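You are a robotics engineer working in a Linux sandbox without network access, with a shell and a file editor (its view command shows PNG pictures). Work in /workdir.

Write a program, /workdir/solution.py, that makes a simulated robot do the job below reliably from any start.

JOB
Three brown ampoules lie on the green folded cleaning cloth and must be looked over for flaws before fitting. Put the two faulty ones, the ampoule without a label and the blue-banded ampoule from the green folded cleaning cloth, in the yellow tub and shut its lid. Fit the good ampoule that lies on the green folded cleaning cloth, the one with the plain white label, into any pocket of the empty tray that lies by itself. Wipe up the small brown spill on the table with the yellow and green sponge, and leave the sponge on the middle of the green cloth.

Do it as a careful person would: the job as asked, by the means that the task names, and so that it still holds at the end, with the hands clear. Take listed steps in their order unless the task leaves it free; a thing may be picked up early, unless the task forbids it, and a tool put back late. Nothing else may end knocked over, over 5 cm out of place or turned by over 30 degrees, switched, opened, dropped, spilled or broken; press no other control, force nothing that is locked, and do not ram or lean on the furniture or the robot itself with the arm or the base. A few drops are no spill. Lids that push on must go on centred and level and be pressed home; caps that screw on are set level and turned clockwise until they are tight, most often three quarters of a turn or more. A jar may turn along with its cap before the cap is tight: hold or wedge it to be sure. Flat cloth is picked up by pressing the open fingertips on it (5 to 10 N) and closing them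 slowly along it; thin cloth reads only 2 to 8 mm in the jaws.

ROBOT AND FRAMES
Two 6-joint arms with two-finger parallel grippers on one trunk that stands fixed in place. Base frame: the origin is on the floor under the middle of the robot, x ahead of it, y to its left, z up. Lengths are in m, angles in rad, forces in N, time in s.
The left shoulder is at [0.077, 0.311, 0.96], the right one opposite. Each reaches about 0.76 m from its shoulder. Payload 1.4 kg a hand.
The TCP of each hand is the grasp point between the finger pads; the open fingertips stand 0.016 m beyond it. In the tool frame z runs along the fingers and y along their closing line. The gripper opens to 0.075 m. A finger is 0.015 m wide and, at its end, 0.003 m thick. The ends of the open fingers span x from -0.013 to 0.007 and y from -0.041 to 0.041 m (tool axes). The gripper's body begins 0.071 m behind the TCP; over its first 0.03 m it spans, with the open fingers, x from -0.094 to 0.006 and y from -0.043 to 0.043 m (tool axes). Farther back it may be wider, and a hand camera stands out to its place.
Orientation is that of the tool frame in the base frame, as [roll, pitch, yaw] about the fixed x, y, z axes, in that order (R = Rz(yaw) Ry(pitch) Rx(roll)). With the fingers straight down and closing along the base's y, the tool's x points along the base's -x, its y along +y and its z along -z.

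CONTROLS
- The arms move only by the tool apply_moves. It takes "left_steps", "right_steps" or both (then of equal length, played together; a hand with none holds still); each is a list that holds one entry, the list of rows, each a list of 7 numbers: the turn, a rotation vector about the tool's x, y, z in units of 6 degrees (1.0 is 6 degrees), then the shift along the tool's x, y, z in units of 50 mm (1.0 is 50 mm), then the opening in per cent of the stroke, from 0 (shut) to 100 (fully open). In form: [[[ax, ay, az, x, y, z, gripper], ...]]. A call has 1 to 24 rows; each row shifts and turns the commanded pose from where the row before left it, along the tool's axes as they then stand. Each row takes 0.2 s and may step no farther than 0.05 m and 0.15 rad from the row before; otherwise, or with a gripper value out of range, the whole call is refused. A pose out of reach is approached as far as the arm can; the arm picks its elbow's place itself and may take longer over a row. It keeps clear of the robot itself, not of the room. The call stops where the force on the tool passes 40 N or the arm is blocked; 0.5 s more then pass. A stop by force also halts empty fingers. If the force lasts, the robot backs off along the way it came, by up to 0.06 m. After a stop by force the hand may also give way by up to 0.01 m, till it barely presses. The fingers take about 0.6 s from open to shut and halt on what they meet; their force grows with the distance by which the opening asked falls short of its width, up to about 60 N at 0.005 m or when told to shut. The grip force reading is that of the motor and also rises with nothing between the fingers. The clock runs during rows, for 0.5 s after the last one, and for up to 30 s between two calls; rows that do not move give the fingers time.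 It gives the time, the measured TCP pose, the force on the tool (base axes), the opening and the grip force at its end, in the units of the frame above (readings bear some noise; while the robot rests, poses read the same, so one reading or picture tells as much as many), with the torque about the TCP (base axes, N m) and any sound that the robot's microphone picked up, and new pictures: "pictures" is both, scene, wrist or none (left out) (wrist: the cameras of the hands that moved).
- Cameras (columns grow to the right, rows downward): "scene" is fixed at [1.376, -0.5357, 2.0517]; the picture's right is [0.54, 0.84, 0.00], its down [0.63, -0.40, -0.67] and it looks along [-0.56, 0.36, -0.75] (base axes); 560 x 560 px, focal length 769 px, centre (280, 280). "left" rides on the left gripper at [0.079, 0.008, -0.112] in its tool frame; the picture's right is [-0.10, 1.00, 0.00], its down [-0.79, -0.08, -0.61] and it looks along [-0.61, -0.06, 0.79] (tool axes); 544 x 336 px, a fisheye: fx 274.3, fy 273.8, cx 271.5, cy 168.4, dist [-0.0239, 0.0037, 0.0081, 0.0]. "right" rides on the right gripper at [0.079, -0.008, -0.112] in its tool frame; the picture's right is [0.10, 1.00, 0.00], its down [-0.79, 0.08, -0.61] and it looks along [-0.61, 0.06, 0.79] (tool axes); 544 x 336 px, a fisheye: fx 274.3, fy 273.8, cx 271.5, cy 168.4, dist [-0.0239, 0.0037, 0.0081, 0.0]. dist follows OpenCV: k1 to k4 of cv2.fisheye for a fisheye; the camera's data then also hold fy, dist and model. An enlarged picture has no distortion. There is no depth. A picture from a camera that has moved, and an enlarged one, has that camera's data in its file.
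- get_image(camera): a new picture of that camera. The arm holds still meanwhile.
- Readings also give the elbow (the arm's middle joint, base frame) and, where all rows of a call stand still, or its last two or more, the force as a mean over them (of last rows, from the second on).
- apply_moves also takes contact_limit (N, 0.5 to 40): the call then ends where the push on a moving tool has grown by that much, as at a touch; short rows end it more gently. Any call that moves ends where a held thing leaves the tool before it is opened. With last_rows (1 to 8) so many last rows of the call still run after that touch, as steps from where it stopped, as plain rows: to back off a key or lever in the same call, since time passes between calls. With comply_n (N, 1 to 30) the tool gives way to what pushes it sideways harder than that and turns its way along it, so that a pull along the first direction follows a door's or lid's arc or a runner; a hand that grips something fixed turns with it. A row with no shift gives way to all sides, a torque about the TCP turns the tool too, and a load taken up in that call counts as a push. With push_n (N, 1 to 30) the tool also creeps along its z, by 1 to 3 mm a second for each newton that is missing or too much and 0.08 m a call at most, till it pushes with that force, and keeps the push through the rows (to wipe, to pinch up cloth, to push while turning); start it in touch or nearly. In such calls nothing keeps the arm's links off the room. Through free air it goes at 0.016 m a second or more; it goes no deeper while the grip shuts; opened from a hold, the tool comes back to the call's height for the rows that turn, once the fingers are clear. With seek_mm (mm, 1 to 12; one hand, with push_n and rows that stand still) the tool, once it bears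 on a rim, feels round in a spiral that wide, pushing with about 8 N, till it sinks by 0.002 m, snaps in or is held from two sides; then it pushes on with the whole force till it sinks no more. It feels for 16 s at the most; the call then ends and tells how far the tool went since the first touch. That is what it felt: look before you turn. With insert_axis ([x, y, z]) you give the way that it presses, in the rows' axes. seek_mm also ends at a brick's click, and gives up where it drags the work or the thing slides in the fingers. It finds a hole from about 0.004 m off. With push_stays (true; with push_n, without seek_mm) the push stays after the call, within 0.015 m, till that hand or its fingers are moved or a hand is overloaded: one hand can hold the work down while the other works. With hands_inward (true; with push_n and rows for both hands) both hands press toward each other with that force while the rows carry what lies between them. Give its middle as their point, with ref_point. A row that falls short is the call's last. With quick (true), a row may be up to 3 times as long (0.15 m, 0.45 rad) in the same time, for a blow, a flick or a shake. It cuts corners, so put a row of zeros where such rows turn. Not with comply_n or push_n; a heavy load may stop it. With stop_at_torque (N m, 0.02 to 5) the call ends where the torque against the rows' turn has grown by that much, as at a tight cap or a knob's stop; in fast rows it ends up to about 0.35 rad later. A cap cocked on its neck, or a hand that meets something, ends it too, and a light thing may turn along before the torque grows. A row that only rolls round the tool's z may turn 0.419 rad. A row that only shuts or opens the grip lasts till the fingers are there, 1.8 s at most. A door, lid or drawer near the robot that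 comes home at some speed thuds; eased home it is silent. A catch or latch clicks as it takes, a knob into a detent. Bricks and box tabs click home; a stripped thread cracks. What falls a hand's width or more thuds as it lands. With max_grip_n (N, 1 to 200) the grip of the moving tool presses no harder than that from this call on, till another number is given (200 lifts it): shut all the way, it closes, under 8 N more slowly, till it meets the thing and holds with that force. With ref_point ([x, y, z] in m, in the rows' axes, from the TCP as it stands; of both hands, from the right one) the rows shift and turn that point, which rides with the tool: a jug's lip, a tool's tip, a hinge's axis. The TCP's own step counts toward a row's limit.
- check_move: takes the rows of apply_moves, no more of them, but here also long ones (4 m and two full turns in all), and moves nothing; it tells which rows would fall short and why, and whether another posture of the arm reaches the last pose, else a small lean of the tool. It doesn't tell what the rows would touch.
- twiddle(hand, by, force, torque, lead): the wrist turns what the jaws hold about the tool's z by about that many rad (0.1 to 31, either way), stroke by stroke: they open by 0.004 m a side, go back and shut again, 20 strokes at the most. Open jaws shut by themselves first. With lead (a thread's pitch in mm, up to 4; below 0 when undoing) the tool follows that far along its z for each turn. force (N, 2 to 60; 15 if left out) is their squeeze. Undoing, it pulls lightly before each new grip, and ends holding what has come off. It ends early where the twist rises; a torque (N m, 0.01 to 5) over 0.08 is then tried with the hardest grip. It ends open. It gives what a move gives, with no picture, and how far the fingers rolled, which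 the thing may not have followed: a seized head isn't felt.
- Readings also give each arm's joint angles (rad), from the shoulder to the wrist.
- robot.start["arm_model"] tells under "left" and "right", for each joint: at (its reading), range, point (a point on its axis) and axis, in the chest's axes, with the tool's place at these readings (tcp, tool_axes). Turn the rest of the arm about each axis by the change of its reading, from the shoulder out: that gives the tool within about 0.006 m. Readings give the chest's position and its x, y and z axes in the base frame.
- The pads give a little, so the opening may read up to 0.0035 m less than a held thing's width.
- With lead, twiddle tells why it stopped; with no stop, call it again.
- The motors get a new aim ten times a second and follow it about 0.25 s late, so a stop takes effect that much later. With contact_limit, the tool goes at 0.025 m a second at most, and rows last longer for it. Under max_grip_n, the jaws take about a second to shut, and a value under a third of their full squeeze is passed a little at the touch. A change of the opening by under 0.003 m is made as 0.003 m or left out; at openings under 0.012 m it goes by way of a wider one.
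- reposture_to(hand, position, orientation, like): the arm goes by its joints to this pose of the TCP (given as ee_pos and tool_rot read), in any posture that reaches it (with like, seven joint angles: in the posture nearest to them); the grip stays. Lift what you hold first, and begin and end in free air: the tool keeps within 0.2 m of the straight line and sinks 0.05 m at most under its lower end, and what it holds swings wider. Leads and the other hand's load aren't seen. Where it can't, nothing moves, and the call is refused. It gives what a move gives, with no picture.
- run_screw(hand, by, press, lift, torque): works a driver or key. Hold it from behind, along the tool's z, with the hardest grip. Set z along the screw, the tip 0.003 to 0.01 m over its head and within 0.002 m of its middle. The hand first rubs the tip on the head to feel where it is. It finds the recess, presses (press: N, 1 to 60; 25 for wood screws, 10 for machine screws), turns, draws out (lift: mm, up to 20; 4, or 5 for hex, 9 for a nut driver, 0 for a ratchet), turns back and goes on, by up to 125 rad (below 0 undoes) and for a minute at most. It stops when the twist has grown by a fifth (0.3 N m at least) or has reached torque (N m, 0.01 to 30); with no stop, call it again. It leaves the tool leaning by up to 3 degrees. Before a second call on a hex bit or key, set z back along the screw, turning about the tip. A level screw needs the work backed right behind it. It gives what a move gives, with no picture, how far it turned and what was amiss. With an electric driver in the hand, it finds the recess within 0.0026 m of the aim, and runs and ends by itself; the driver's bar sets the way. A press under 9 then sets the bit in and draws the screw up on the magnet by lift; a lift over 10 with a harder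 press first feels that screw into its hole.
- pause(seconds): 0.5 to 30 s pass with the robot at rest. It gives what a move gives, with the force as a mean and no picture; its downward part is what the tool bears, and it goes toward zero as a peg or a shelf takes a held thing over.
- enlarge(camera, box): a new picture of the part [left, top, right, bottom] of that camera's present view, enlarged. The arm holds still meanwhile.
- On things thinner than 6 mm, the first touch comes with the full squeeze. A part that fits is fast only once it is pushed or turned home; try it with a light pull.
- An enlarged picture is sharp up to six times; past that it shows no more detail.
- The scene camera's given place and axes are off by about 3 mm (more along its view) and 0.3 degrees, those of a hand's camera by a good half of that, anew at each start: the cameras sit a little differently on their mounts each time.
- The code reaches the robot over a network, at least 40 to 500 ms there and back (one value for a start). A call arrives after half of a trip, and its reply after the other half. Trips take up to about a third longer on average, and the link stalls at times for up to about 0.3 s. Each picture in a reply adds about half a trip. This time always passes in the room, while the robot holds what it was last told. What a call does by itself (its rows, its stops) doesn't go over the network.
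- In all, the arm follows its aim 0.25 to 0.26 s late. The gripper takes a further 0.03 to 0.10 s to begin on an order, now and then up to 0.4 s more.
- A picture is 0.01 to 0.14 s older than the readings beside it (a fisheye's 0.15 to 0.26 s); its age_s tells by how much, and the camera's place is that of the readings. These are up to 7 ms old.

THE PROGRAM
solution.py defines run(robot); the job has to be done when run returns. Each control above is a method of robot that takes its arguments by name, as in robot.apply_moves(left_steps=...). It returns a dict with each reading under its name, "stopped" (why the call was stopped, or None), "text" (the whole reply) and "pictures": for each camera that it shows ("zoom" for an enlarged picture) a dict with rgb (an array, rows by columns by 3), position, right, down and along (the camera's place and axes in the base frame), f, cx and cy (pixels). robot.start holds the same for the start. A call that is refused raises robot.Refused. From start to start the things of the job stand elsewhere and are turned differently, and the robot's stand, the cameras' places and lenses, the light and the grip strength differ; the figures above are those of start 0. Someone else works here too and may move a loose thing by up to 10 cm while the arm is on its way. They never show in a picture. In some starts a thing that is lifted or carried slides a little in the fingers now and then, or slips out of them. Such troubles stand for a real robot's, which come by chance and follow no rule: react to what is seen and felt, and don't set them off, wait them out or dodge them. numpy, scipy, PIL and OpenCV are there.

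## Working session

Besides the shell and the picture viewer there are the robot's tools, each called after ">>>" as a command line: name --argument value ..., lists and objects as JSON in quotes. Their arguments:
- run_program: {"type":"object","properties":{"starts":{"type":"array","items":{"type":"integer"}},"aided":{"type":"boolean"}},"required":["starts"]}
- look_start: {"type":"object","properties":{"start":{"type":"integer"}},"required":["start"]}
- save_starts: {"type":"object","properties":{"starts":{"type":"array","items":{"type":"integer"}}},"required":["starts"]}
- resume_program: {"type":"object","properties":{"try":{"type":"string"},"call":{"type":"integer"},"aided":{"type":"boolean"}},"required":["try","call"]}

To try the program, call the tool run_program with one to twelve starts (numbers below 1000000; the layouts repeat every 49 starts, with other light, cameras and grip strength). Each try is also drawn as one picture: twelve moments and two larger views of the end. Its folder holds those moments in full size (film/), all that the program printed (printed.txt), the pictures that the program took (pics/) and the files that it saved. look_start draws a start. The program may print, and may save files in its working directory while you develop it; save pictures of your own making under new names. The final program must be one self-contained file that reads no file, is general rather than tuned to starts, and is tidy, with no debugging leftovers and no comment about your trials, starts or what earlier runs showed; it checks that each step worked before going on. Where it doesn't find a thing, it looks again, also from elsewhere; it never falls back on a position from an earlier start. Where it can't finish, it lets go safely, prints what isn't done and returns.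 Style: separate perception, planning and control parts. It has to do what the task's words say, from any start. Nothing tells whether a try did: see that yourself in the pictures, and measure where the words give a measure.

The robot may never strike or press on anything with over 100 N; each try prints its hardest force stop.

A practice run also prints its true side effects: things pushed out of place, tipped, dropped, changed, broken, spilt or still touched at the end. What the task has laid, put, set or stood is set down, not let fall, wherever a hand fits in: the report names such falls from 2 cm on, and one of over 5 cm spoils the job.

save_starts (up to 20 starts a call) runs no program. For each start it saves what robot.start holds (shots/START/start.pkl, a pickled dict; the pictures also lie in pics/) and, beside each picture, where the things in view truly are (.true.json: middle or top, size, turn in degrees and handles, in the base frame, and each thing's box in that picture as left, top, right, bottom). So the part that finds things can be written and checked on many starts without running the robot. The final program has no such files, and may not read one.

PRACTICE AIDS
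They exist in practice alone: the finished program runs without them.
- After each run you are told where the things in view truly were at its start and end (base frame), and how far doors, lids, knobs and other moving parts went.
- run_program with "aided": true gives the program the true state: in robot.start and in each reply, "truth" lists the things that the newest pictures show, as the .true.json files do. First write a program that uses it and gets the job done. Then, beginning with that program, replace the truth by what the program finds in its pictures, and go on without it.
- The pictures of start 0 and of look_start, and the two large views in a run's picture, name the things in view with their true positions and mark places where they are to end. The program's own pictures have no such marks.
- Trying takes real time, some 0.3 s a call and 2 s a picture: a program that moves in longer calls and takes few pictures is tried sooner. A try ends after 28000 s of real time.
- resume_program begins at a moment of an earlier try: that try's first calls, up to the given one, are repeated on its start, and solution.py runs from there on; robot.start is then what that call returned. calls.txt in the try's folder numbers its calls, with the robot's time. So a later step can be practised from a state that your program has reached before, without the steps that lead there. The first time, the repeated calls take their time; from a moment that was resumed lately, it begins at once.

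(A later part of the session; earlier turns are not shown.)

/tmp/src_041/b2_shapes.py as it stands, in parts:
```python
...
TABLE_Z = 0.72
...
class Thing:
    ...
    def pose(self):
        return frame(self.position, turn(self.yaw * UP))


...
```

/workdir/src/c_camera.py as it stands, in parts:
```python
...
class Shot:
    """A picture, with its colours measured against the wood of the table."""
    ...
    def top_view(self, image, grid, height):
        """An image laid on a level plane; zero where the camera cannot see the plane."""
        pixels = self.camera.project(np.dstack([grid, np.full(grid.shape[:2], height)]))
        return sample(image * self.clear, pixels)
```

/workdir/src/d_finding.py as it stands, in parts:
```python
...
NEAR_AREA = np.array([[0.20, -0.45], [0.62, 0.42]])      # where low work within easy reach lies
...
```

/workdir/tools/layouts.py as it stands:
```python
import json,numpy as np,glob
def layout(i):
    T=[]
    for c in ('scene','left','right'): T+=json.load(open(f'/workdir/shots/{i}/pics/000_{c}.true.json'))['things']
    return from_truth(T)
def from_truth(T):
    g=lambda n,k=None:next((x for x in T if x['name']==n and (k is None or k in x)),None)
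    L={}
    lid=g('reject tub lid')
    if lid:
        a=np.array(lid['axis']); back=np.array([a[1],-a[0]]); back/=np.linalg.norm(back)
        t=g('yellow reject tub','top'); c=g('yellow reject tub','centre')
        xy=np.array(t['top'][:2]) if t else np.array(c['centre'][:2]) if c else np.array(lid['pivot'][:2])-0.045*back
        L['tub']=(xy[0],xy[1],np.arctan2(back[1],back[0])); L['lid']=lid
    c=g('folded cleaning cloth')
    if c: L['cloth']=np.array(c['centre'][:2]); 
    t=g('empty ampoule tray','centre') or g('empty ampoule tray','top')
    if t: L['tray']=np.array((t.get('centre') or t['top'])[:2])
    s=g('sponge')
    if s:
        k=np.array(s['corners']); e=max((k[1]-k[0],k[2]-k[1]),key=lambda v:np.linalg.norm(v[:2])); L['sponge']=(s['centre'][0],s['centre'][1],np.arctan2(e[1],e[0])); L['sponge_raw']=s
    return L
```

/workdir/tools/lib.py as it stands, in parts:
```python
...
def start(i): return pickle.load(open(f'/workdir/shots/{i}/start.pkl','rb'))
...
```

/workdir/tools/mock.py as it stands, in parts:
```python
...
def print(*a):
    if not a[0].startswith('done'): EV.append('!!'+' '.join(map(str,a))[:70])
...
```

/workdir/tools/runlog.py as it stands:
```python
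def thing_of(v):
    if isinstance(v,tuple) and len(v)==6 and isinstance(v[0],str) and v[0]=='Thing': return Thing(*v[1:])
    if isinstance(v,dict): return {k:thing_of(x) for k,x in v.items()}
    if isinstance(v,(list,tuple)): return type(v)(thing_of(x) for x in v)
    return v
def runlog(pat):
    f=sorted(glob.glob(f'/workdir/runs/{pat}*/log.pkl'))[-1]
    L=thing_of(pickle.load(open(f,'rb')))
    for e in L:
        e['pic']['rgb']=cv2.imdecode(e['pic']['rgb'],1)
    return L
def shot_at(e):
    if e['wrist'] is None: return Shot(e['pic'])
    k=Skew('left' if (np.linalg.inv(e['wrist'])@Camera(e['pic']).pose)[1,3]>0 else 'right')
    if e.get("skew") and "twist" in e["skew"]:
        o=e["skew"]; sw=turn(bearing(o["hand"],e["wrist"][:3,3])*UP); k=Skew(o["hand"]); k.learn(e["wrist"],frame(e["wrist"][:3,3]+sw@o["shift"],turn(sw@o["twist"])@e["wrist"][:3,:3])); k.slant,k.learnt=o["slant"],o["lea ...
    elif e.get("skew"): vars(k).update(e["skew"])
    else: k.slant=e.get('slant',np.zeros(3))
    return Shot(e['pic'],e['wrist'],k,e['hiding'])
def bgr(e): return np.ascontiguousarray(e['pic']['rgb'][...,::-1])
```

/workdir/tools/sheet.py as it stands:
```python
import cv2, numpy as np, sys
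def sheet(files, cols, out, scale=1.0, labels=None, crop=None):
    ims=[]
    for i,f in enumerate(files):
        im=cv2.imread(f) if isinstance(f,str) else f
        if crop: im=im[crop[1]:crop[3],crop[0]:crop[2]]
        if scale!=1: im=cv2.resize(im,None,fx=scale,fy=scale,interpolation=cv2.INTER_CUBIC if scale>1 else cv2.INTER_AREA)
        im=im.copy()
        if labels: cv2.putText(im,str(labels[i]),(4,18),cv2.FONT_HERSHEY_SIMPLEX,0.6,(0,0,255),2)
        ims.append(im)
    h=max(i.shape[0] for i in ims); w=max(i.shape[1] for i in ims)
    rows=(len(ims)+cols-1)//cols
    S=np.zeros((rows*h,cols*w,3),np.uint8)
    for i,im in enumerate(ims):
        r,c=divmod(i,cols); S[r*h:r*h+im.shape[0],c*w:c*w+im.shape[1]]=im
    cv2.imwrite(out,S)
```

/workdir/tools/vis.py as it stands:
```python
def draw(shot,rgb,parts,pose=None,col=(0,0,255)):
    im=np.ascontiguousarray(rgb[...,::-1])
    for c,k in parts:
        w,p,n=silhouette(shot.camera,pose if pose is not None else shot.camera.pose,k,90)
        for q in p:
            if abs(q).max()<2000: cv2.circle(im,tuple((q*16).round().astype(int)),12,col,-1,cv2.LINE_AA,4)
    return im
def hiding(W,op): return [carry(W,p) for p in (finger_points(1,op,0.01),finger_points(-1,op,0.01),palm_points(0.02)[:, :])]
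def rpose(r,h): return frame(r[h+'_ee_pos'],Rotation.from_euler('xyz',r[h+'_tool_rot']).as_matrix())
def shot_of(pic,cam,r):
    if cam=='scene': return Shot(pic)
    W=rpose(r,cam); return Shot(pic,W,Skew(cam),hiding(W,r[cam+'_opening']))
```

View /tmp/v.png

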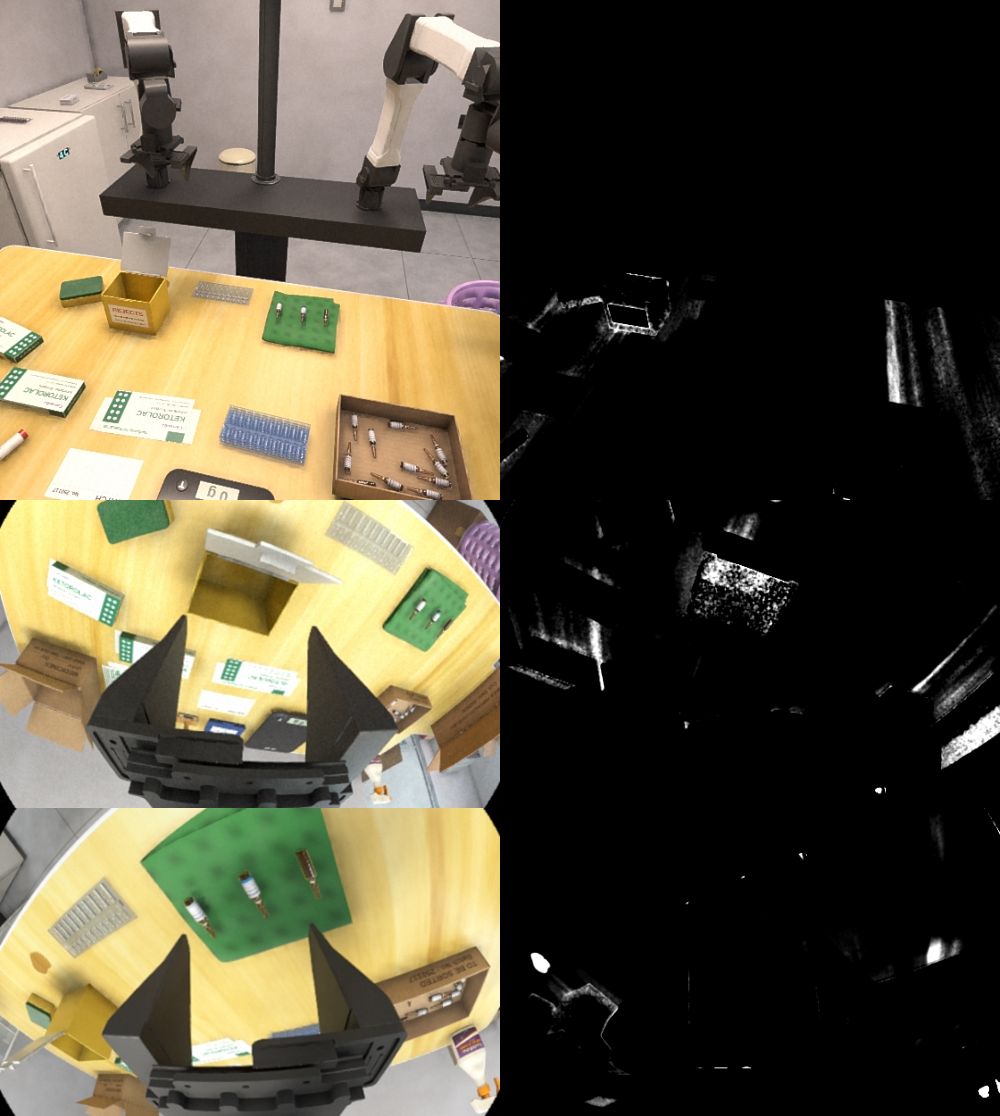

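```bash
cd /workdir && cat > /tmp/sp1.py <<'E'
exec(open('/workdir/tools/lib.py').read())
import re,os,collections
P=collections.defaultdict(list)
for d in sorted(glob.glob('runs/*_start*')):
    if not os.path.exists(d+'/debug.txt'): continue
    n=int(d.split('start')[1]); t=open(d+'/debug.txt').read()
    if 'done: wipe up' not in t: continue
    m=re.findall(r'spill_left #\d+ -> \(0, \[([-\d.]+), ([-\d.]+)',t) or re.findall(r'spill_left #\d+ -> \([^,]+, \[([-\d.]+), ([-\d.]+)',t)
    if m: P[n%49].append([float(x)/1000 for x in m[0]])
S={k:np.median(v,axis=0) for k,v in P.items()}
pickle.dump(S,open('/tmp/spills.pkl','wb'))
print(len(S),{k:(v*1000).round().astype(int).tolist() for k,v in sorted(S.items())})
print([ (k,np.ptp(v,axis=0).round(3)) for k,v in P.items() if np.ptp(v,axis=0).max()>0.03])
E
python3 /tmp/sp1.py
```

```text
47 {0: [442, -203], 1: [376, -194], 2: [384, -215], 3: [334, -258], 4: [328, -145], 5: [379, -205], 6: [390, -204], 7: [440, -188], 8: [388, -196], 9: [343, -193], 10: [387, -272], 11: [439, -151], 13: [332, -202], 14: [339, -261], 15: [379, -204], 16: [338, -153], 17: [335, -202], 18: [441, -162], 19: [436, -158], 20: [437, -196], 22: [387, -256], 23: [338, -214], 24: [451, -243], 25: [434, -148], 26: [342, -158], 27: [331, -152], 28: [393, -193], 29: [334, -192], 30: [344, -196], 31: [438, -261], 32: [341, -163], 33: [329, -256], 34: [340, -251], 35: [377, -206], 36: [424, -192], 37: [387, -143], 38: [379, -248], 39: [342, -234], 40: [377, -145], 41: [391, -202], 42: [439, -244], 43: [439, -250], 44: [436, -202], 45: [350, -251], 46: [330, -214], 47: [333, -159], 48: [388, -152]}
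[(18, array([0.021, 0.034]))]
```

```bash
cd /workdir && cat > /tmp/sp2.py <<'E'
exec(open('/workdir/tools/lib.py').read())
import re,os,collections,sys
S=pickle.load(open('/tmp/spills.pkl','rb'))
out=[]
cell=0.003
low,high=NEAR_AREA
grid=np.stack(np.meshgrid(*[np.arange(a-0.05,b+0.05,cell) for a,b in zip(low,high)],indexing='ij'),-1)
def dump(name,n,kind,s):
    v=np.dstack([s.top_view(x,grid,TABLE_Z) for x in [*np.moveaxis(s.tones,-1,0).copy(),np.ones_like(s.clear),s.colours['wood'],s.colours['tea']]]).astype(np.float16)
    out.append((name,n,kind,s.camera.pose[:3,3].copy(),v))
for i in range(49):
    dump(f'shot{i}',i,'scene',Shot(start(i)['pictures']['scene']))
for d in sorted(glob.glob('runs/*_start*')):
    if not os.path.exists(d+'/log.pkl') or int(d[5:8])<25: continue
    n=int(d.split('start')[1])
    try: L=runlog(d[5:]+'/../'+d[5:])
    except Exception as ex: print(d,ex); continue
    if L and L[0]['wrist'] is None and L[0]['tag']=='take_stock': dump(d[5:]+'#0',n%49,'scene',shot_at(L[0]))
    k=0
    for i,e in enumerate(L):
        if any(u[0]=='spill_left' for u in e.get('uses',[])): break
        if e['wrist'] is not None and e['pic'].get('model')=='fisheye' and e['tag'] in('inspect','find_ampoule','survey'):
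            g=[u for u in e.get('uses',[]) if u[0]=='sight' and 'spill' in u[1][1]]
            close= g and i>25
            k+=1
            if close or k%4==1: dump(d[5:]+f'#{i}',n%49,'wrist',shot_at(e))
pickle.dump((grid,out),open('/tmp/spviews.pkl','wb'))
print(len(out))
E
time python3 /tmp/sp2.py; ls -la /tmp/spviews.pkl
```

```text
710
-rw-r--r-- 1 agent agent 481317536 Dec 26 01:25 /tmp/spviews.pkl
real	1m2.383s
user	0m54.417s
sys	0m3.072s
```

```bash
cd /workdir && cat > /tmp/sp3.py <<'E'
exec(open('/workdir/tools/lib.py').read())
S=pickle.load(open('/tmp/spills.pkl','rb'))
grid,out=pickle.load(open('/tmp/spviews.pkl','rb'))
cell=0.003
yy,xx=np.mgrid[-13:14,-13:14]*cell; rr=np.hypot(xx,yy)
disc=(rr<0.0125).astype(np.float32); disc/=disc.sum()
ring=((rr>0.031)&(rr<0.037)).astype(np.float32); ring/=ring.sum()
rows=[]
for name,n,kind,cam,v in out:
    v=v.astype(np.float32)
    if n not in S: continue
    f=lambda im,k:cv2.filter2D(im,-1,k,borderType=0)
    tea,wood,seen=f(v[...,5],disc),f(v[...,4],ring),f(v[...,3],disc)
    score=((2*tea-seen)+0.6*(2*wood-f(v[...,3],ring)))/1.6
    near=np.linalg.norm(grid-S[n],axis=-1)<0.05
    inner=np.zeros_like(near); inner[17:-17,17:-17]=1
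    for true,m in ((1,near),(0,~near&inner)):
        i=np.unravel_index(np.where(m,score,-9).argmax(),score.shape)
        if score[i]<0.15: continue
        w=v[...,4]
        ins=[f(v[...,c],disc)[i]/max(seen[i],1e-3) for c in range(3)]
        rg=[f(v[...,c]*w,ring)[i]/max(wood[i],1e-3) for c in range(3)]
        rows.append((true,kind,name,score[i],*ins,*(np.subtract(ins,rg)),*grid[i]))
for kind in('scene','wrist'):
  for true in (1,0):
    A=np.array([r[3:10] for r in rows if r[0]==true and r[1]==kind and (r[3]>0.5 or not true)])
    print(kind,true,len(A),'score red blue light dred dblue dlight')
    if len(A): print(np.percentile(A,[0,2,10,50,90,98,100],axis=0).round(3))
for r in sorted(rows,key=lambda r:-r[3]):
    if not r[0] and r[3]>0.3: print(r[1:3],np.round(r[3:],3))
print()
for r in sorted(rows,key=lambda r:r[3]):
    if r[0] and r[3]<0.7: print(r[1:3],np.round(r[3:],3))
E
time python3 /tmp/sp3.py
```

```text
scene 1 94 score red blue light dred dblue dlight
[[ 0.721  0.217 -0.97  -0.769  0.108 -0.466 -0.486]
 [ 0.785  0.234 -0.96  -0.684  0.122 -0.46  -0.471]
 [ 0.909  0.248 -0.944 -0.548  0.145 -0.445 -0.431]
 [ 1.     0.266 -0.882 -0.353  0.153 -0.409 -0.399]
 [ 1.     0.281 -0.782 -0.306  0.167 -0.321 -0.368]
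 [ 1.     0.287 -0.718 -0.242  0.171 -0.289 -0.34 ]
 [ 1.     0.29  -0.685 -0.194  0.185 -0.25  -0.301]]
scene 0 37 score red blue light dred dblue dlight
[[ 0.15   0.183 -0.728 -0.3    0.038 -0.172 -0.163]
 [ 0.15   0.184 -0.728 -0.3    0.039 -0.158 -0.155]
 [ 0.154  0.184 -0.72  -0.23   0.041 -0.151 -0.133]
 [ 0.214  0.19  -0.684 -0.183  0.047 -0.103 -0.115]
 [ 0.512  0.199 -0.646 -0.138  0.055 -0.079 -0.075]
 [ 0.636  0.21  -0.625 -0.129  0.062 -0.077 -0.031]
 [ 0.716  0.215 -0.618 -0.126  0.065 -0.077 -0.03 ]]
wrist 1 351 score red blue light dred dblue dlight
[[ 0.543  0.212 -0.92  -0.883  0.101 -0.481 -0.537]
 [ 0.671  0.227 -0.899 -0.718  0.111 -0.459 -0.523]
 [ 0.901  0.242 -0.882 -0.662  0.137 -0.438 -0.496]
 [ 0.997  0.259 -0.837 -0.358  0.151 -0.385 -0.403]
 [ 1.     0.272 -0.74  -0.263  0.163 -0.299 -0.348]
 [ 1.     0.293 -0.705 -0.179  0.209 -0.277 -0.277]
 [ 1.     0.397 -0.671 -0.108  0.279 -0.257 -0.212]]
wrist 0 420 score red blue light dred dblue dlight
[[ 0.15  -0.    -1.115 -1.084 -0.145 -0.625 -1.069]
 [ 0.15  -0.    -0.9   -0.584 -0.134 -0.445 -0.517]
 [ 0.182 -0.    -0.748 -0.343 -0.125 -0.197 -0.237]
 [ 0.28   0.116 -0.474 -0.    -0.002  0.025 -0.011]
 [ 0.573  0.215 -0.     0.     0.073  0.512  0.165]
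 [ 0.854  0.265  0.     0.049  0.148  0.538  0.218]
 [ 1.     0.344  0.     0.16   0.186  0.576  0.279]]
('wrist', '041_start122153#35') [ 1.     0.259 -0.827 -0.359  0.155 -0.386 -0.412  0.327 -0.206]
('wrist', '029_start445491#9') [ 0.997  0.254 -0.737 -0.375  0.146 -0.29  -0.41   0.33  -0.113]
('wrist', '032_start734512#39') [ 0.991  0.266 -0.823 -0.374  0.151 -0.355 -0.407  0.384 -0.164]
('wrist', '026_start157#1') [ 0.977  0.253 -0.886 -0.305  0.148 -0.446 -0.395  0.405 -0.224]
('wrist', '027_start157#1') [ 0.973  0.252 -0.886 -0.304  0.147 -0.444 -0.393  0.405 -0.224]
('wrist', '028_start157#1') [ 0.973  0.253 -0.885 -0.303  0.148 -0.445 -0.394  0.405 -0.224]
('wrist', '041_start147029#39') [ 0.922  0.257 -0.83  -0.301  0.15  -0.368 -0.367  0.315 -0.146]
('wrist', '041_start108722#41') [ 0.901  0.236 -0.753 -0.215  0.065 -0.176 -0.079  0.6    0.412]
('wrist', '032_start712345#9') [ 0.859  0.232 -0.721 -0.314  0.129 -0.264 -0.344  0.333 -0.113]
('wrist', '028_start157#9') [ 0.845  0.231 -0.723 -0.272  0.118 -0.269 -0.347  0.387 -0.221]
('wrist', '042_start196030#9') [ 0.839  0.23  -0.738 -0.258  0.066 -0.184 -0.097  0.585  0.367]
('wrist', '041_start128867#1') [ 0.79   0.246 -0.864 -0.277  0.147 -0.432 -0.381  0.36  -0.173]
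('wrist', '042_start196016#37') [ 0.785  0.238 -0.794 -0.329  0.127 -0.331 -0.354  0.327 -0.104]
('wrist', '033_start1002#58') [ 0.783  0.221 -0.767 -0.233  0.057 -0.159 -0.08   0.612  0.328]
('wrist', '029_start296571#63') [ 0.766  0.304 -1.021 -0.528  0.168 -0.625 -0.49   0.519  0.028]
('wrist', '027_start234#9') [ 0.752  0.268 -0.885 -0.365  0.115 -0.322 -0.284  0.492 -0.329]
('wrist', '033_start1003#48') [ 0.746  0.234 -0.784 -0.359  0.118 -0.33  -0.345  0.336 -0.164]
('wrist', '026_start188#6') [ 0.736  0.233 -0.811 -0.256  0.127 -0.376 -0.339  0.408 -0.155]
('wrist', '033_start1002#9') [ 0.732  0.239 -0.718 -0.258  0.137 -0.276 -0.306  0.378 -0.206]
('wrist', '029_start296571#1') [ 0.725  0.253 -0.864 -0.344  0.118 -0.393 -0.288  0.522 -0.182]
('scene', '042_start196030#0') [ 0.716  0.215 -0.672 -0.185  0.054 -0.088 -0.121  0.501  0.361]
('wrist', '029_start246924#9') [ 0.71   0.222 -0.775 -0.293  0.056 -0.196 -0.083  0.579  0.355]
('wrist', '029_start296571#19') [ 0.708  0.214 -0.671 -0.229  0.041 -0.103 -0.069  0.579  0.361]
('wrist', '027_start234#24') [ 0.708  0.344 -1.039 -0.569  0.186 -0.446 -0.532  0.51  -0.14 ]
('wrist', '042_start147029#35') [ 0.702  0.211 -0.71  -0.27   0.055 -0.158 -0.081  0.558  0.382]
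('wrist', '041_start108722#2') [ 0.7    0.264 -0.988 -0.663  0.115 -0.492 -0.516  0.519  0.004]
('wrist', '037_start54995#41') [ 0.695  0.228 -0.76  -0.282  0.119 -0.301 -0.34   0.327 -0.152]
('wrist', '027_start234#16') [ 0.694  0.312 -0.909 -0.343  0.179 -0.352 -0.329  0.495 -0.335]
('wrist', '032_start723451#9') [ 0.682  0.233 -0.68  -0.173  0.08  -0.122 -0.092  0.618  0.373]
('wrist', '027_start188#2') [ 0.681  0.221 -0.727 -0.364  0.095 -0.25  -0.243  0.438 -0.185]
('wrist', '041_start128867#9') [ 0.669  0.219 -0.711 -0.282  0.104 -0.247 -0.309  0.339 -0.164]
('wrist', '042_start196041#2') [ 0.668  0.223 -0.736 -0.36   0.098 -0.259 -0.247  0.438 -0.185]
('wrist', '041_start108722#10') [ 0.666  0.207 -0.689 -0.136  0.064 -0.102 -0.099  0.618  0.406]
('wrist', '026_start188#2') [ 0.664  0.22  -0.727 -0.36   0.094 -0.246 -0.24   0.438 -0.185]
('wrist', '025_start188#2') [ 0.656  0.22  -0.733 -0.345  0.1   -0.273 -0.257  0.435 -0.179]
('wrist', '028_start188#2') [ 0.655  0.218 -0.726 -0.359  0.092 -0.247 -0.237  0.438 -0.185]
('wrist', '027_start234#26') [ 0.65   0.341 -1.01  -0.589  0.168 -0.481 -0.507  0.516 -0.14 ]
('wrist', '029_start147656#45') [ 0.637  0.218 -0.755 -0.271  0.109 -0.292 -0.317  0.423 -0.11 ]
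('wrist', '037_start81863#39') [ 0.614  0.206 -0.708 -0.221  0.053 -0.152 -0.066  0.555  0.313]
('scene', '027_start205#0') [ 0.605  0.208 -0.706 -0.3    0.051 -0.151 -0.075  0.573  0.361]
('scene', '028_start205#0') [ 0.605  0.208 -0.706 -0.3    0.051 -0.151 -0.075  0.573  0.361]
('wrist', '029_start495143#9') [ 0.6    0.217 -0.767 -0.333  0.054 -0.207 -0.073  0.582  0.412]
('wrist', '042_start196030#19') [ 0.594  0.208 -0.717 -0.244  0.042 -0.125 -0.046  0.573  0.349]
('wrist', '033_start1006#146') [ 0.581  0.211 -0.748 -0.287  0.045 -0.182 -0.048  0.591  0.415]
('wrist', '029_start98042#9') [ 0.576  0.238 -0.881 -0.521  0.079 -0.297 -0.428  0.555 -0.269]
('wrist', '037_start68432#59') [ 0.572  0.215 -0.749 -0.333  0.052 -0.181 -0.073  0.609  0.367]
('wrist', '037_start48281#19') [ 0.567  0.207 -0.672 -0.301  0.039 -0.133 -0.03   0.594  0.397]
('wrist', '029_start594400#9') [ 0.564  0.21  -0.753 -0.241  0.059 -0.184 -0.078  0.573  0.382]
('wrist', '042_start196030#42') [ 0.562  0.221 -0.665 -0.208  0.076 -0.128 -0.072  0.564  0.373]
('wrist', '033_start1006#138') [ 0.561  0.214 -0.751 -0.321  0.044 -0.194 -0.057  0.6    0.415]
('wrist', '029_start296571#9') [ 0.56   0.211 -0.719 -0.336  0.047 -0.189 -0.077  0.594  0.355]
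('wrist', '032_start594400#9') [ 0.558  0.21  -0.754 -0.239  0.059 -0.183 -0.074  0.573  0.382]
('wrist', '033_start1006#65') [ 0.555  0.208 -0.747 -0.216  0.054 -0.166 -0.085  0.579  0.415]
('wrist', '027_start205#9') [ 0.554  0.206 -0.699 -0.305  0.048 -0.17  -0.052  0.585  0.361]
('wrist', '033_start1006#79') [ 0.554  0.209 -0.75  -0.22   0.054 -0.183 -0.084  0.585  0.412]
('wrist', '033_start1006#43') [ 0.553  0.214 -0.751 -0.32   0.045 -0.188 -0.062  0.597  0.415]
('wrist', '033_start1006#167') [ 0.544  0.207 -0.742 -0.203  0.053 -0.17  -0.089  0.582  0.415]
('wrist', '033_start1006#175') [ 0.542  0.213 -0.764 -0.278  0.054 -0.24  -0.058  0.594  0.418]
('wrist', '028_start205#9') [ 0.541  0.206 -0.705 -0.288  0.052 -0.179 -0.054  0.579  0.361]
('wrist', '041_start147029#20') [ 0.538  0.2   -0.679 -0.148  0.046 -0.107 -0.081  0.579  0.403]
('wrist', '025_start181#9') [ 0.537  0.208 -0.711 -0.372  0.054 -0.163 -0.115  0.594  0.319]
('wrist', '033_start1006#102') [ 0.537  0.208 -0.746 -0.218  0.051 -0.173 -0.063  0.582  0.415]
('wrist', '029_start644034#35') [ 0.532  0.208 -0.75  -0.218  0.05  -0.151 -0.064  0.561  0.415]
('wrist', '028_start205#17') [ 0.531  0.205 -0.7   -0.289  0.049 -0.173 -0.058  0.573  0.361]
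('wrist', '027_start181#9') [ 0.524  0.208 -0.715 -0.349  0.055 -0.169 -0.109  0.591  0.319]
('wrist', '028_start181#9') [ 0.521  0.207 -0.712 -0.361  0.054 -0.165 -0.112  0.591  0.319]
('wrist', '037_start48281#9') [ 0.518  0.213 -0.737 -0.346  0.051 -0.171 -0.117  0.591  0.409]
('wrist', '037_start14703#39') [ 0.517  0.201 -0.7   -0.251  0.049 -0.144 -0.078  0.585  0.316]
('scene', '041_start147011#0') [ 0.512  0.199 -0.698 -0.225  0.048 -0.102 -0.116  0.588  0.406]
('scene', '042_start147011#0') [ 0.512  0.199 -0.698 -0.225  0.048 -0.102 -0.116  0.588  0.406]
('wrist', '033_start1006#200') [ 0.508  0.214 -0.752 -0.364  0.044 -0.188 -0.089  0.582  0.412]
('wrist', '037_start54995#9') [ 0.506  0.21  -0.765 -0.253  0.056 -0.194 -0.09   0.582  0.376]
('wrist', '029_start197275#41') [ 0.502  0.211 -0.749 -0.292  0.049 -0.171 -0.072  0.618  0.367]
('wrist', '028_start205#24') [ 0.5    0.201 -0.672 -0.267  0.036 -0.134  0.018  0.585  0.388]
('wrist', '041_start147029#10') [ 0.496  0.201 -0.673 -0.201  0.043 -0.112 -0.102  0.585  0.382]
('wrist', '037_start48281#36') [ 0.494  0.202 -0.683 -0.285  0.03  -0.146 -0.007  0.579  0.382]
('wrist', '029_start296571#62') [ 0.475  0.201 -0.672 -0.293  0.027 -0.136 -0.025  0.579  0.328]
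('wrist', '042_start147029#20') [ 0.473  0.198 -0.661 -0.151  0.046 -0.1   -0.076  0.558  0.37 ]
('wrist', '029_start246924#19') [ 0.472  0.2   -0.674 -0.171  0.032 -0.137 -0.07   0.582  0.349]
('wrist', '037_start75146#74') [ 0.469  0.209 -0.71  -0.396  0.052 -0.127 -0.203  0.585  0.382]
('wrist', '037_start81863#20') [ 0.464  0.199 -0.689 -0.218  0.039 -0.134 -0.02   0.582  0.307]
('wrist', '042_start196016#20') [ 0.46   0.2   -0.683 -0.303  0.032 -0.134 -0.062  0.582  0.403]
('wrist', '037_start88578#37') [ 0.458  0.201 -0.691 -0.279  0.048 -0.167 -0.059  0.618  0.361]
('wrist', '037_start75146#137') [ 0.453  0.206 -0.71  -0.352  0.049 -0.13  -0.142  0.585  0.382]
('wrist', '036_start1006#0') [ 0.452  0.206 -0.71  -0.3    0.039 -0.254  0.025  0.594  0.409]
('wrist', '037_start75146#100') [ 0.451  0.207 -0.712 -0.37   0.051 -0.134 -0.171  0.585  0.382]
('wrist', '029_start346211#35') [ 0.45   0.21  -0.739 -0.376  0.044 -0.18  -0.072  0.573  0.412]
('wrist', '037_start81863#10') [ 0.446  0.2   -0.676 -0.235  0.032 -0.138  0.002  0.588  0.298]
('wrist', '042_start196005#35') [ 0.437  0.208 -0.746 -0.29   0.052 -0.167 -0.07   0.618  0.376]
('wrist', '033_start1006#72') [ 0.431  0.198 -0.677 -0.254  0.036 -0.209  0.025  0.594  0.412]
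('wrist', '029_start644034#20') [ 0.429  0.197 -0.678 -0.283  0.036 -0.115 -0.075  0.582  0.415]
('wrist', '027_start157#28') [ 0.425  0.191 -0.623 -0.176  0.073 -0.168 -0.241  0.393 -0.221]
('wrist', '027_start234#1') [ 0.42   0.28  -1.115 -0.7    0.111 -0.538 -0.572  0.522 -0.17 ]
('wrist', '033_start1006#20') [ 0.419  0.197 -0.684 -0.199  0.04  -0.174 -0.008  0.582  0.412]
('wrist', '041_start128867#19') [ 0.413  0.202 -0.661 -0.344  0.038 -0.125 -0.065  0.594  0.349]
('wrist', '032_start723451#19') [ 0.408  0.197 -0.701 -0.203  0.04  -0.107 -0.051  0.615  0.367]
('scene', 'shot37') [ 0.397  0.196 -0.7   -0.187  0.05  -0.094 -0.121  0.534  0.415]
('wrist', '027_start205#149') [ 0.396  0.198 -0.679 -0.237  0.031 -0.181  0.056  0.588  0.379]
('wrist', '028_start205#39') [ 0.392  0.196 -0.674 -0.228  0.032 -0.136 -0.005  0.585  0.373]
('wrist', '029_start445491#19') [ 0.385  0.197 -0.676 -0.316  0.032 -0.131 -0.048  0.585  0.403]
('wrist', '042_start147029#10') [ 0.384  0.196 -0.67  -0.194  0.035 -0.118 -0.06   0.561  0.349]
('wrist', '028_start202#9') [ 0.384  0.201 -0.732 -0.205  0.052 -0.173 -0.072  0.612  0.37 ]
('wrist', '029_start246924#50') [ 0.384  0.196 -0.675 -0.02   0.035 -0.135 -0.023  0.567  0.331]
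('wrist', '037_start21417#9') [ 0.382  0.206 -0.737 -0.262  0.043 -0.157 -0.1    0.57   0.418]
('wrist', '037_start75146#133') [ 0.369  0.202 -0.708 -0.353  0.051 -0.165 -0.115  0.594  0.376]
('wrist', '041_start147028#9') [ 0.366  0.201 -0.738 -0.208  0.052 -0.172 -0.084  0.618  0.373]
('wrist', '037_start75146#57') [ 0.365  0.202 -0.715 -0.338  0.051 -0.163 -0.112  0.57   0.37 ]
('scene', '032_start723451#0') [ 0.364  0.197 -0.717 -0.192  0.049 -0.112 -0.122  0.54   0.358]
('wrist', '037_start41566#39') [ 0.36   0.204 -0.701 -0.376  0.051 -0.14  -0.143  0.579  0.31 ]
('wrist', '029_start495143#19') [ 0.356  0.196 -0.681 -0.305  0.028 -0.139 -0.035  0.585  0.4  ]
('wrist', '037_start14703#20') [ 0.355  0.194 -0.675 -0.266  0.031 -0.142 -0.027  0.588  0.313]
('wrist', '041_start102006#9') [ 0.346  0.202 -0.739 -0.191  0.06  -0.195 -0.116  0.618  0.415]
('wrist', '032_start594400#19') [ 0.343  0.192 -0.683 -0.093  0.04  -0.086 -0.056  0.573  0.361]
('wrist', '037_start75146#70') [ 0.341  0.202 -0.699 -0.379  0.047 -0.156 -0.114  0.597  0.376]
('wrist', '029_start395853#9') [ 0.339  0.182 -0.614 -0.141  0.073 -0.15  -0.193  0.426 -0.212]
('wrist', '037_start75146#96') [ 0.338  0.2   -0.708 -0.343  0.049 -0.163 -0.114  0.594  0.376]
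('wrist', '033_start1006#94') [ 0.33   0.196 -0.681 -0.363  0.027 -0.14  -0.053  0.582  0.376]
('wrist', '042_start196041#24') [ 0.325  0.2   -0.744 -0.225  0.05  -0.16  -0.078  0.618  0.379]
('wrist', '037_start68432#20') [ 0.325  0.191 -0.667 -0.109  0.039 -0.092 -0.072  0.618  0.379]
('wrist', '029_start594400#19') [ 0.32   0.192 -0.687 -0.103  0.04  -0.106 -0.049  0.579  0.358]
('wrist', '032_start723451#1') [ 0.314  0.261 -1.06  -0.588  0.113 -0.517 -0.493  0.498 -0.083]
('wrist', '042_start196038#9') [ 0.314  0.192 -0.643 -0.145  0.048 -0.091 -0.076  0.618  0.313]
('scene', 'shot0') [ 0.312  0.192 -0.694 -0.172  0.046 -0.095 -0.115  0.603  0.355]
('wrist', '028_start188#9') [ 0.312  0.185 -0.661 -0.16   0.073 -0.214 -0.208  0.408 -0.155]
('wrist', '033_start1002#36') [ 0.311  0.268 -1.11  -0.775  0.123 -0.609 -0.468  0.525 -0.098]
('wrist', '042_start147018#1') [ 0.306  0.189 -0.678 -0.135  0.086 -0.244 -0.233  0.453 -0.113]
('wrist', '042_start196016#10') [ 0.306  0.194 -0.674 -0.264  0.026 -0.132 -0.016  0.579  0.385]
('wrist', '027_start188#9') [ 0.303  0.185 -0.661 -0.161  0.073 -0.212 -0.21   0.408 -0.155]
('wrist', '041_start147018#1') [ 0.302  0.188 -0.677 -0.134  0.085 -0.241 -0.231  0.453 -0.113]

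('wrist', '037_start48281#1') [ 0.15   0.    -0.     0.    -0.095  0.399 -0.129  0.339 -0.119]
('wrist', '027_start205#1') [ 0.15   0.    -0.    -0.    -0.112  0.44  -0.1    0.318 -0.167]
('wrist', '032_start712345#1') [ 0.151  0.08  -0.375  0.161 -0.016  0.03   0.025  0.336 -0.116]
('wrist', '037_start21417#1') [ 0.152  0.    -0.     0.    -0.094  0.449 -0.119  0.342 -0.113]
('wrist', '029_start495143#1') [ 0.152  0.191 -0.671 -0.191  0.103 -0.272 -0.315  0.336 -0.119]
('wrist', '025_start188#31') [ 0.153  0.201 -0.736 -0.222  0.101 -0.309 -0.327  0.39  -0.179]
('scene', '037_start68432#0') [ 0.159  0.18  -0.601 -0.267  0.047 -0.048 -0.257  0.396 -0.215]
('wrist', '027_start218#121') [ 0.162  0.221 -0.77  -0.285  0.127 -0.34  -0.379  0.381 -0.251]
('wrist', '032_start594400#19') [ 0.168  0.203 -0.652 -0.243  0.111 -0.296 -0.293  0.351 -0.188]
('wrist', '033_start1003#1') [ 0.173  0.208 -0.765 -0.287  0.112 -0.349 -0.365  0.345 -0.191]
('wrist', '042_start196030#19') [ 0.175  0.212 -0.657 -0.209  0.131 -0.3   -0.278  0.339 -0.191]
('scene', '037_start14703#0') [ 0.205  0.201 -0.708 -0.217  0.068 -0.162 -0.249  0.351 -0.269]
('scene', 'shot14') [ 0.22   0.186 -0.57  -0.399  0.065 -0.125 -0.252  0.339 -0.263]
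('wrist', '037_start54995#1') [ 0.23   0.216 -0.779 -0.242  0.119 -0.351 -0.351  0.345 -0.185]
('wrist', '033_start1004#1') [ 0.241  0.23  -0.809 -0.293  0.128 -0.37  -0.356  0.42  -0.248]
('wrist', '041_start102006#1') [ 0.253  0.21  -0.746 -0.195  0.11  -0.323 -0.317  0.384 -0.143]
('wrist', '037_start61711#1') [ 0.253  0.218 -0.787 -0.29   0.118 -0.352 -0.344  0.441 -0.191]
('wrist', '033_start1003#54') [ 0.276  0.216 -0.67  -0.314  0.125 -0.325 -0.362  0.345 -0.203]
('wrist', '042_start196044#1') [ 0.282  0.22  -0.789 -0.324  0.113 -0.341 -0.356  0.432 -0.185]
('wrist', '037_start75146#63') [ 0.292  0.217 -0.733 -0.207  0.115 -0.327 -0.321  0.339 -0.221]
('wrist', '042_start95292#1') [ 0.31   0.22  -0.786 -0.268  0.119 -0.339 -0.34   0.435 -0.209]
('wrist', '028_start202#1') [ 0.326  0.235 -0.845 -0.275  0.132 -0.387 -0.36   0.396 -0.191]
('scene', 'shot39') [ 0.329  0.227 -0.754 -0.309  0.115 -0.223 -0.29   0.336 -0.218]
('wrist', '041_start147011#1') [ 0.331  0.22  -0.744 -0.196  0.132 -0.322 -0.295  0.441 -0.137]
('wrist', '037_start75146#126') [ 0.346  0.218 -0.75  -0.207  0.121 -0.36  -0.334  0.339 -0.218]
('wrist', '042_start147011#1') [ 0.371  0.224 -0.759 -0.202  0.135 -0.33  -0.299  0.441 -0.137]
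('scene', '037_start81863#0') [ 0.388  0.196 -0.614 -0.228  0.081 -0.192 -0.233  0.342 -0.272]
('wrist', '025_start181#46') [ 0.392  0.222 -0.79  -0.226  0.124 -0.375 -0.359  0.342 -0.236]
('wrist', '041_start95292#1') [ 0.397  0.224 -0.801 -0.272  0.122 -0.353 -0.34   0.435 -0.209]
('wrist', '037_start75146#89') [ 0.426  0.22  -0.755 -0.215  0.114 -0.341 -0.312  0.339 -0.221]
('wrist', '028_start205#27') [ 0.438  0.235 -0.813 -0.35   0.137 -0.382 -0.377  0.324 -0.197]
('wrist', '032_start594400#1') [ 0.451  0.224 -0.771 -0.22   0.12  -0.337 -0.193  0.339 -0.176]
('scene', 'shot13') [ 0.455  0.188 -0.611 -0.178  0.093 -0.208 -0.248  0.354 -0.203]
('wrist', '037_start34847#1') [ 0.456  0.24  -0.847 -0.301  0.139 -0.416 -0.381  0.402 -0.191]
('wrist', '033_start1002#54') [ 0.458  0.25  -0.796 -0.258  0.172 -0.397 -0.356  0.372 -0.245]
('wrist', '033_start1002#48') [ 0.473  0.253 -0.808 -0.264  0.175 -0.406 -0.361  0.372 -0.245]
('wrist', '032_start723451#1') [ 0.488  0.233 -0.764 -0.185  0.198 -0.36  -0.289  0.396 -0.185]
('scene', '029_start197275#0') [ 0.49   0.248 -0.838 -0.425  0.131 -0.32  -0.324  0.372 -0.194]
('wrist', '032_start700058#1') [ 0.492  0.231 -0.802 -0.252  0.131 -0.367 -0.331  0.435 -0.182]
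('wrist', '029_start594400#1') [ 0.492  0.225 -0.772 -0.218  0.122 -0.342 -0.195  0.339 -0.176]
('wrist', '029_start147656#1') [ 0.497  0.238 -0.846 -0.262  0.135 -0.39  -0.358  0.456 -0.149]
('wrist', '025_start188#57') [ 0.498  0.222 -0.77  -0.303  0.102 -0.296 -0.328  0.396 -0.212]
('wrist', '027_start205#129') [ 0.543  0.238 -0.816 -0.356  0.141 -0.384 -0.383  0.324 -0.2  ]
('wrist', '033_start1005#1') [ 0.549  0.239 -0.843 -0.27   0.137 -0.394 -0.36   0.453 -0.14 ]
('wrist', '033_start1002#42') [ 0.556  0.261 -0.823 -0.277  0.183 -0.425 -0.373  0.372 -0.245]
('wrist', '037_start75146#122') [ 0.596  0.227 -0.756 -0.208  0.122 -0.35  -0.319  0.345 -0.209]
('wrist', '037_start75146#170') [ 0.622  0.226 -0.762 -0.208  0.121 -0.353 -0.313  0.345 -0.209]
('wrist', '029_start544777#72') [ 0.635  0.214 -0.677 -0.112  0.106 -0.265 -0.259  0.441 -0.221]
('wrist', '033_start1005#55') [ 0.671  0.217 -0.734 -0.373  0.117 -0.309 -0.368  0.435 -0.161]
('wrist', '029_start544777#46') [ 0.671  0.212 -0.677 -0.109  0.101 -0.257 -0.257  0.441 -0.224]
real	0m26.574s
user	0m25.503s
sys	0m0.810s
```

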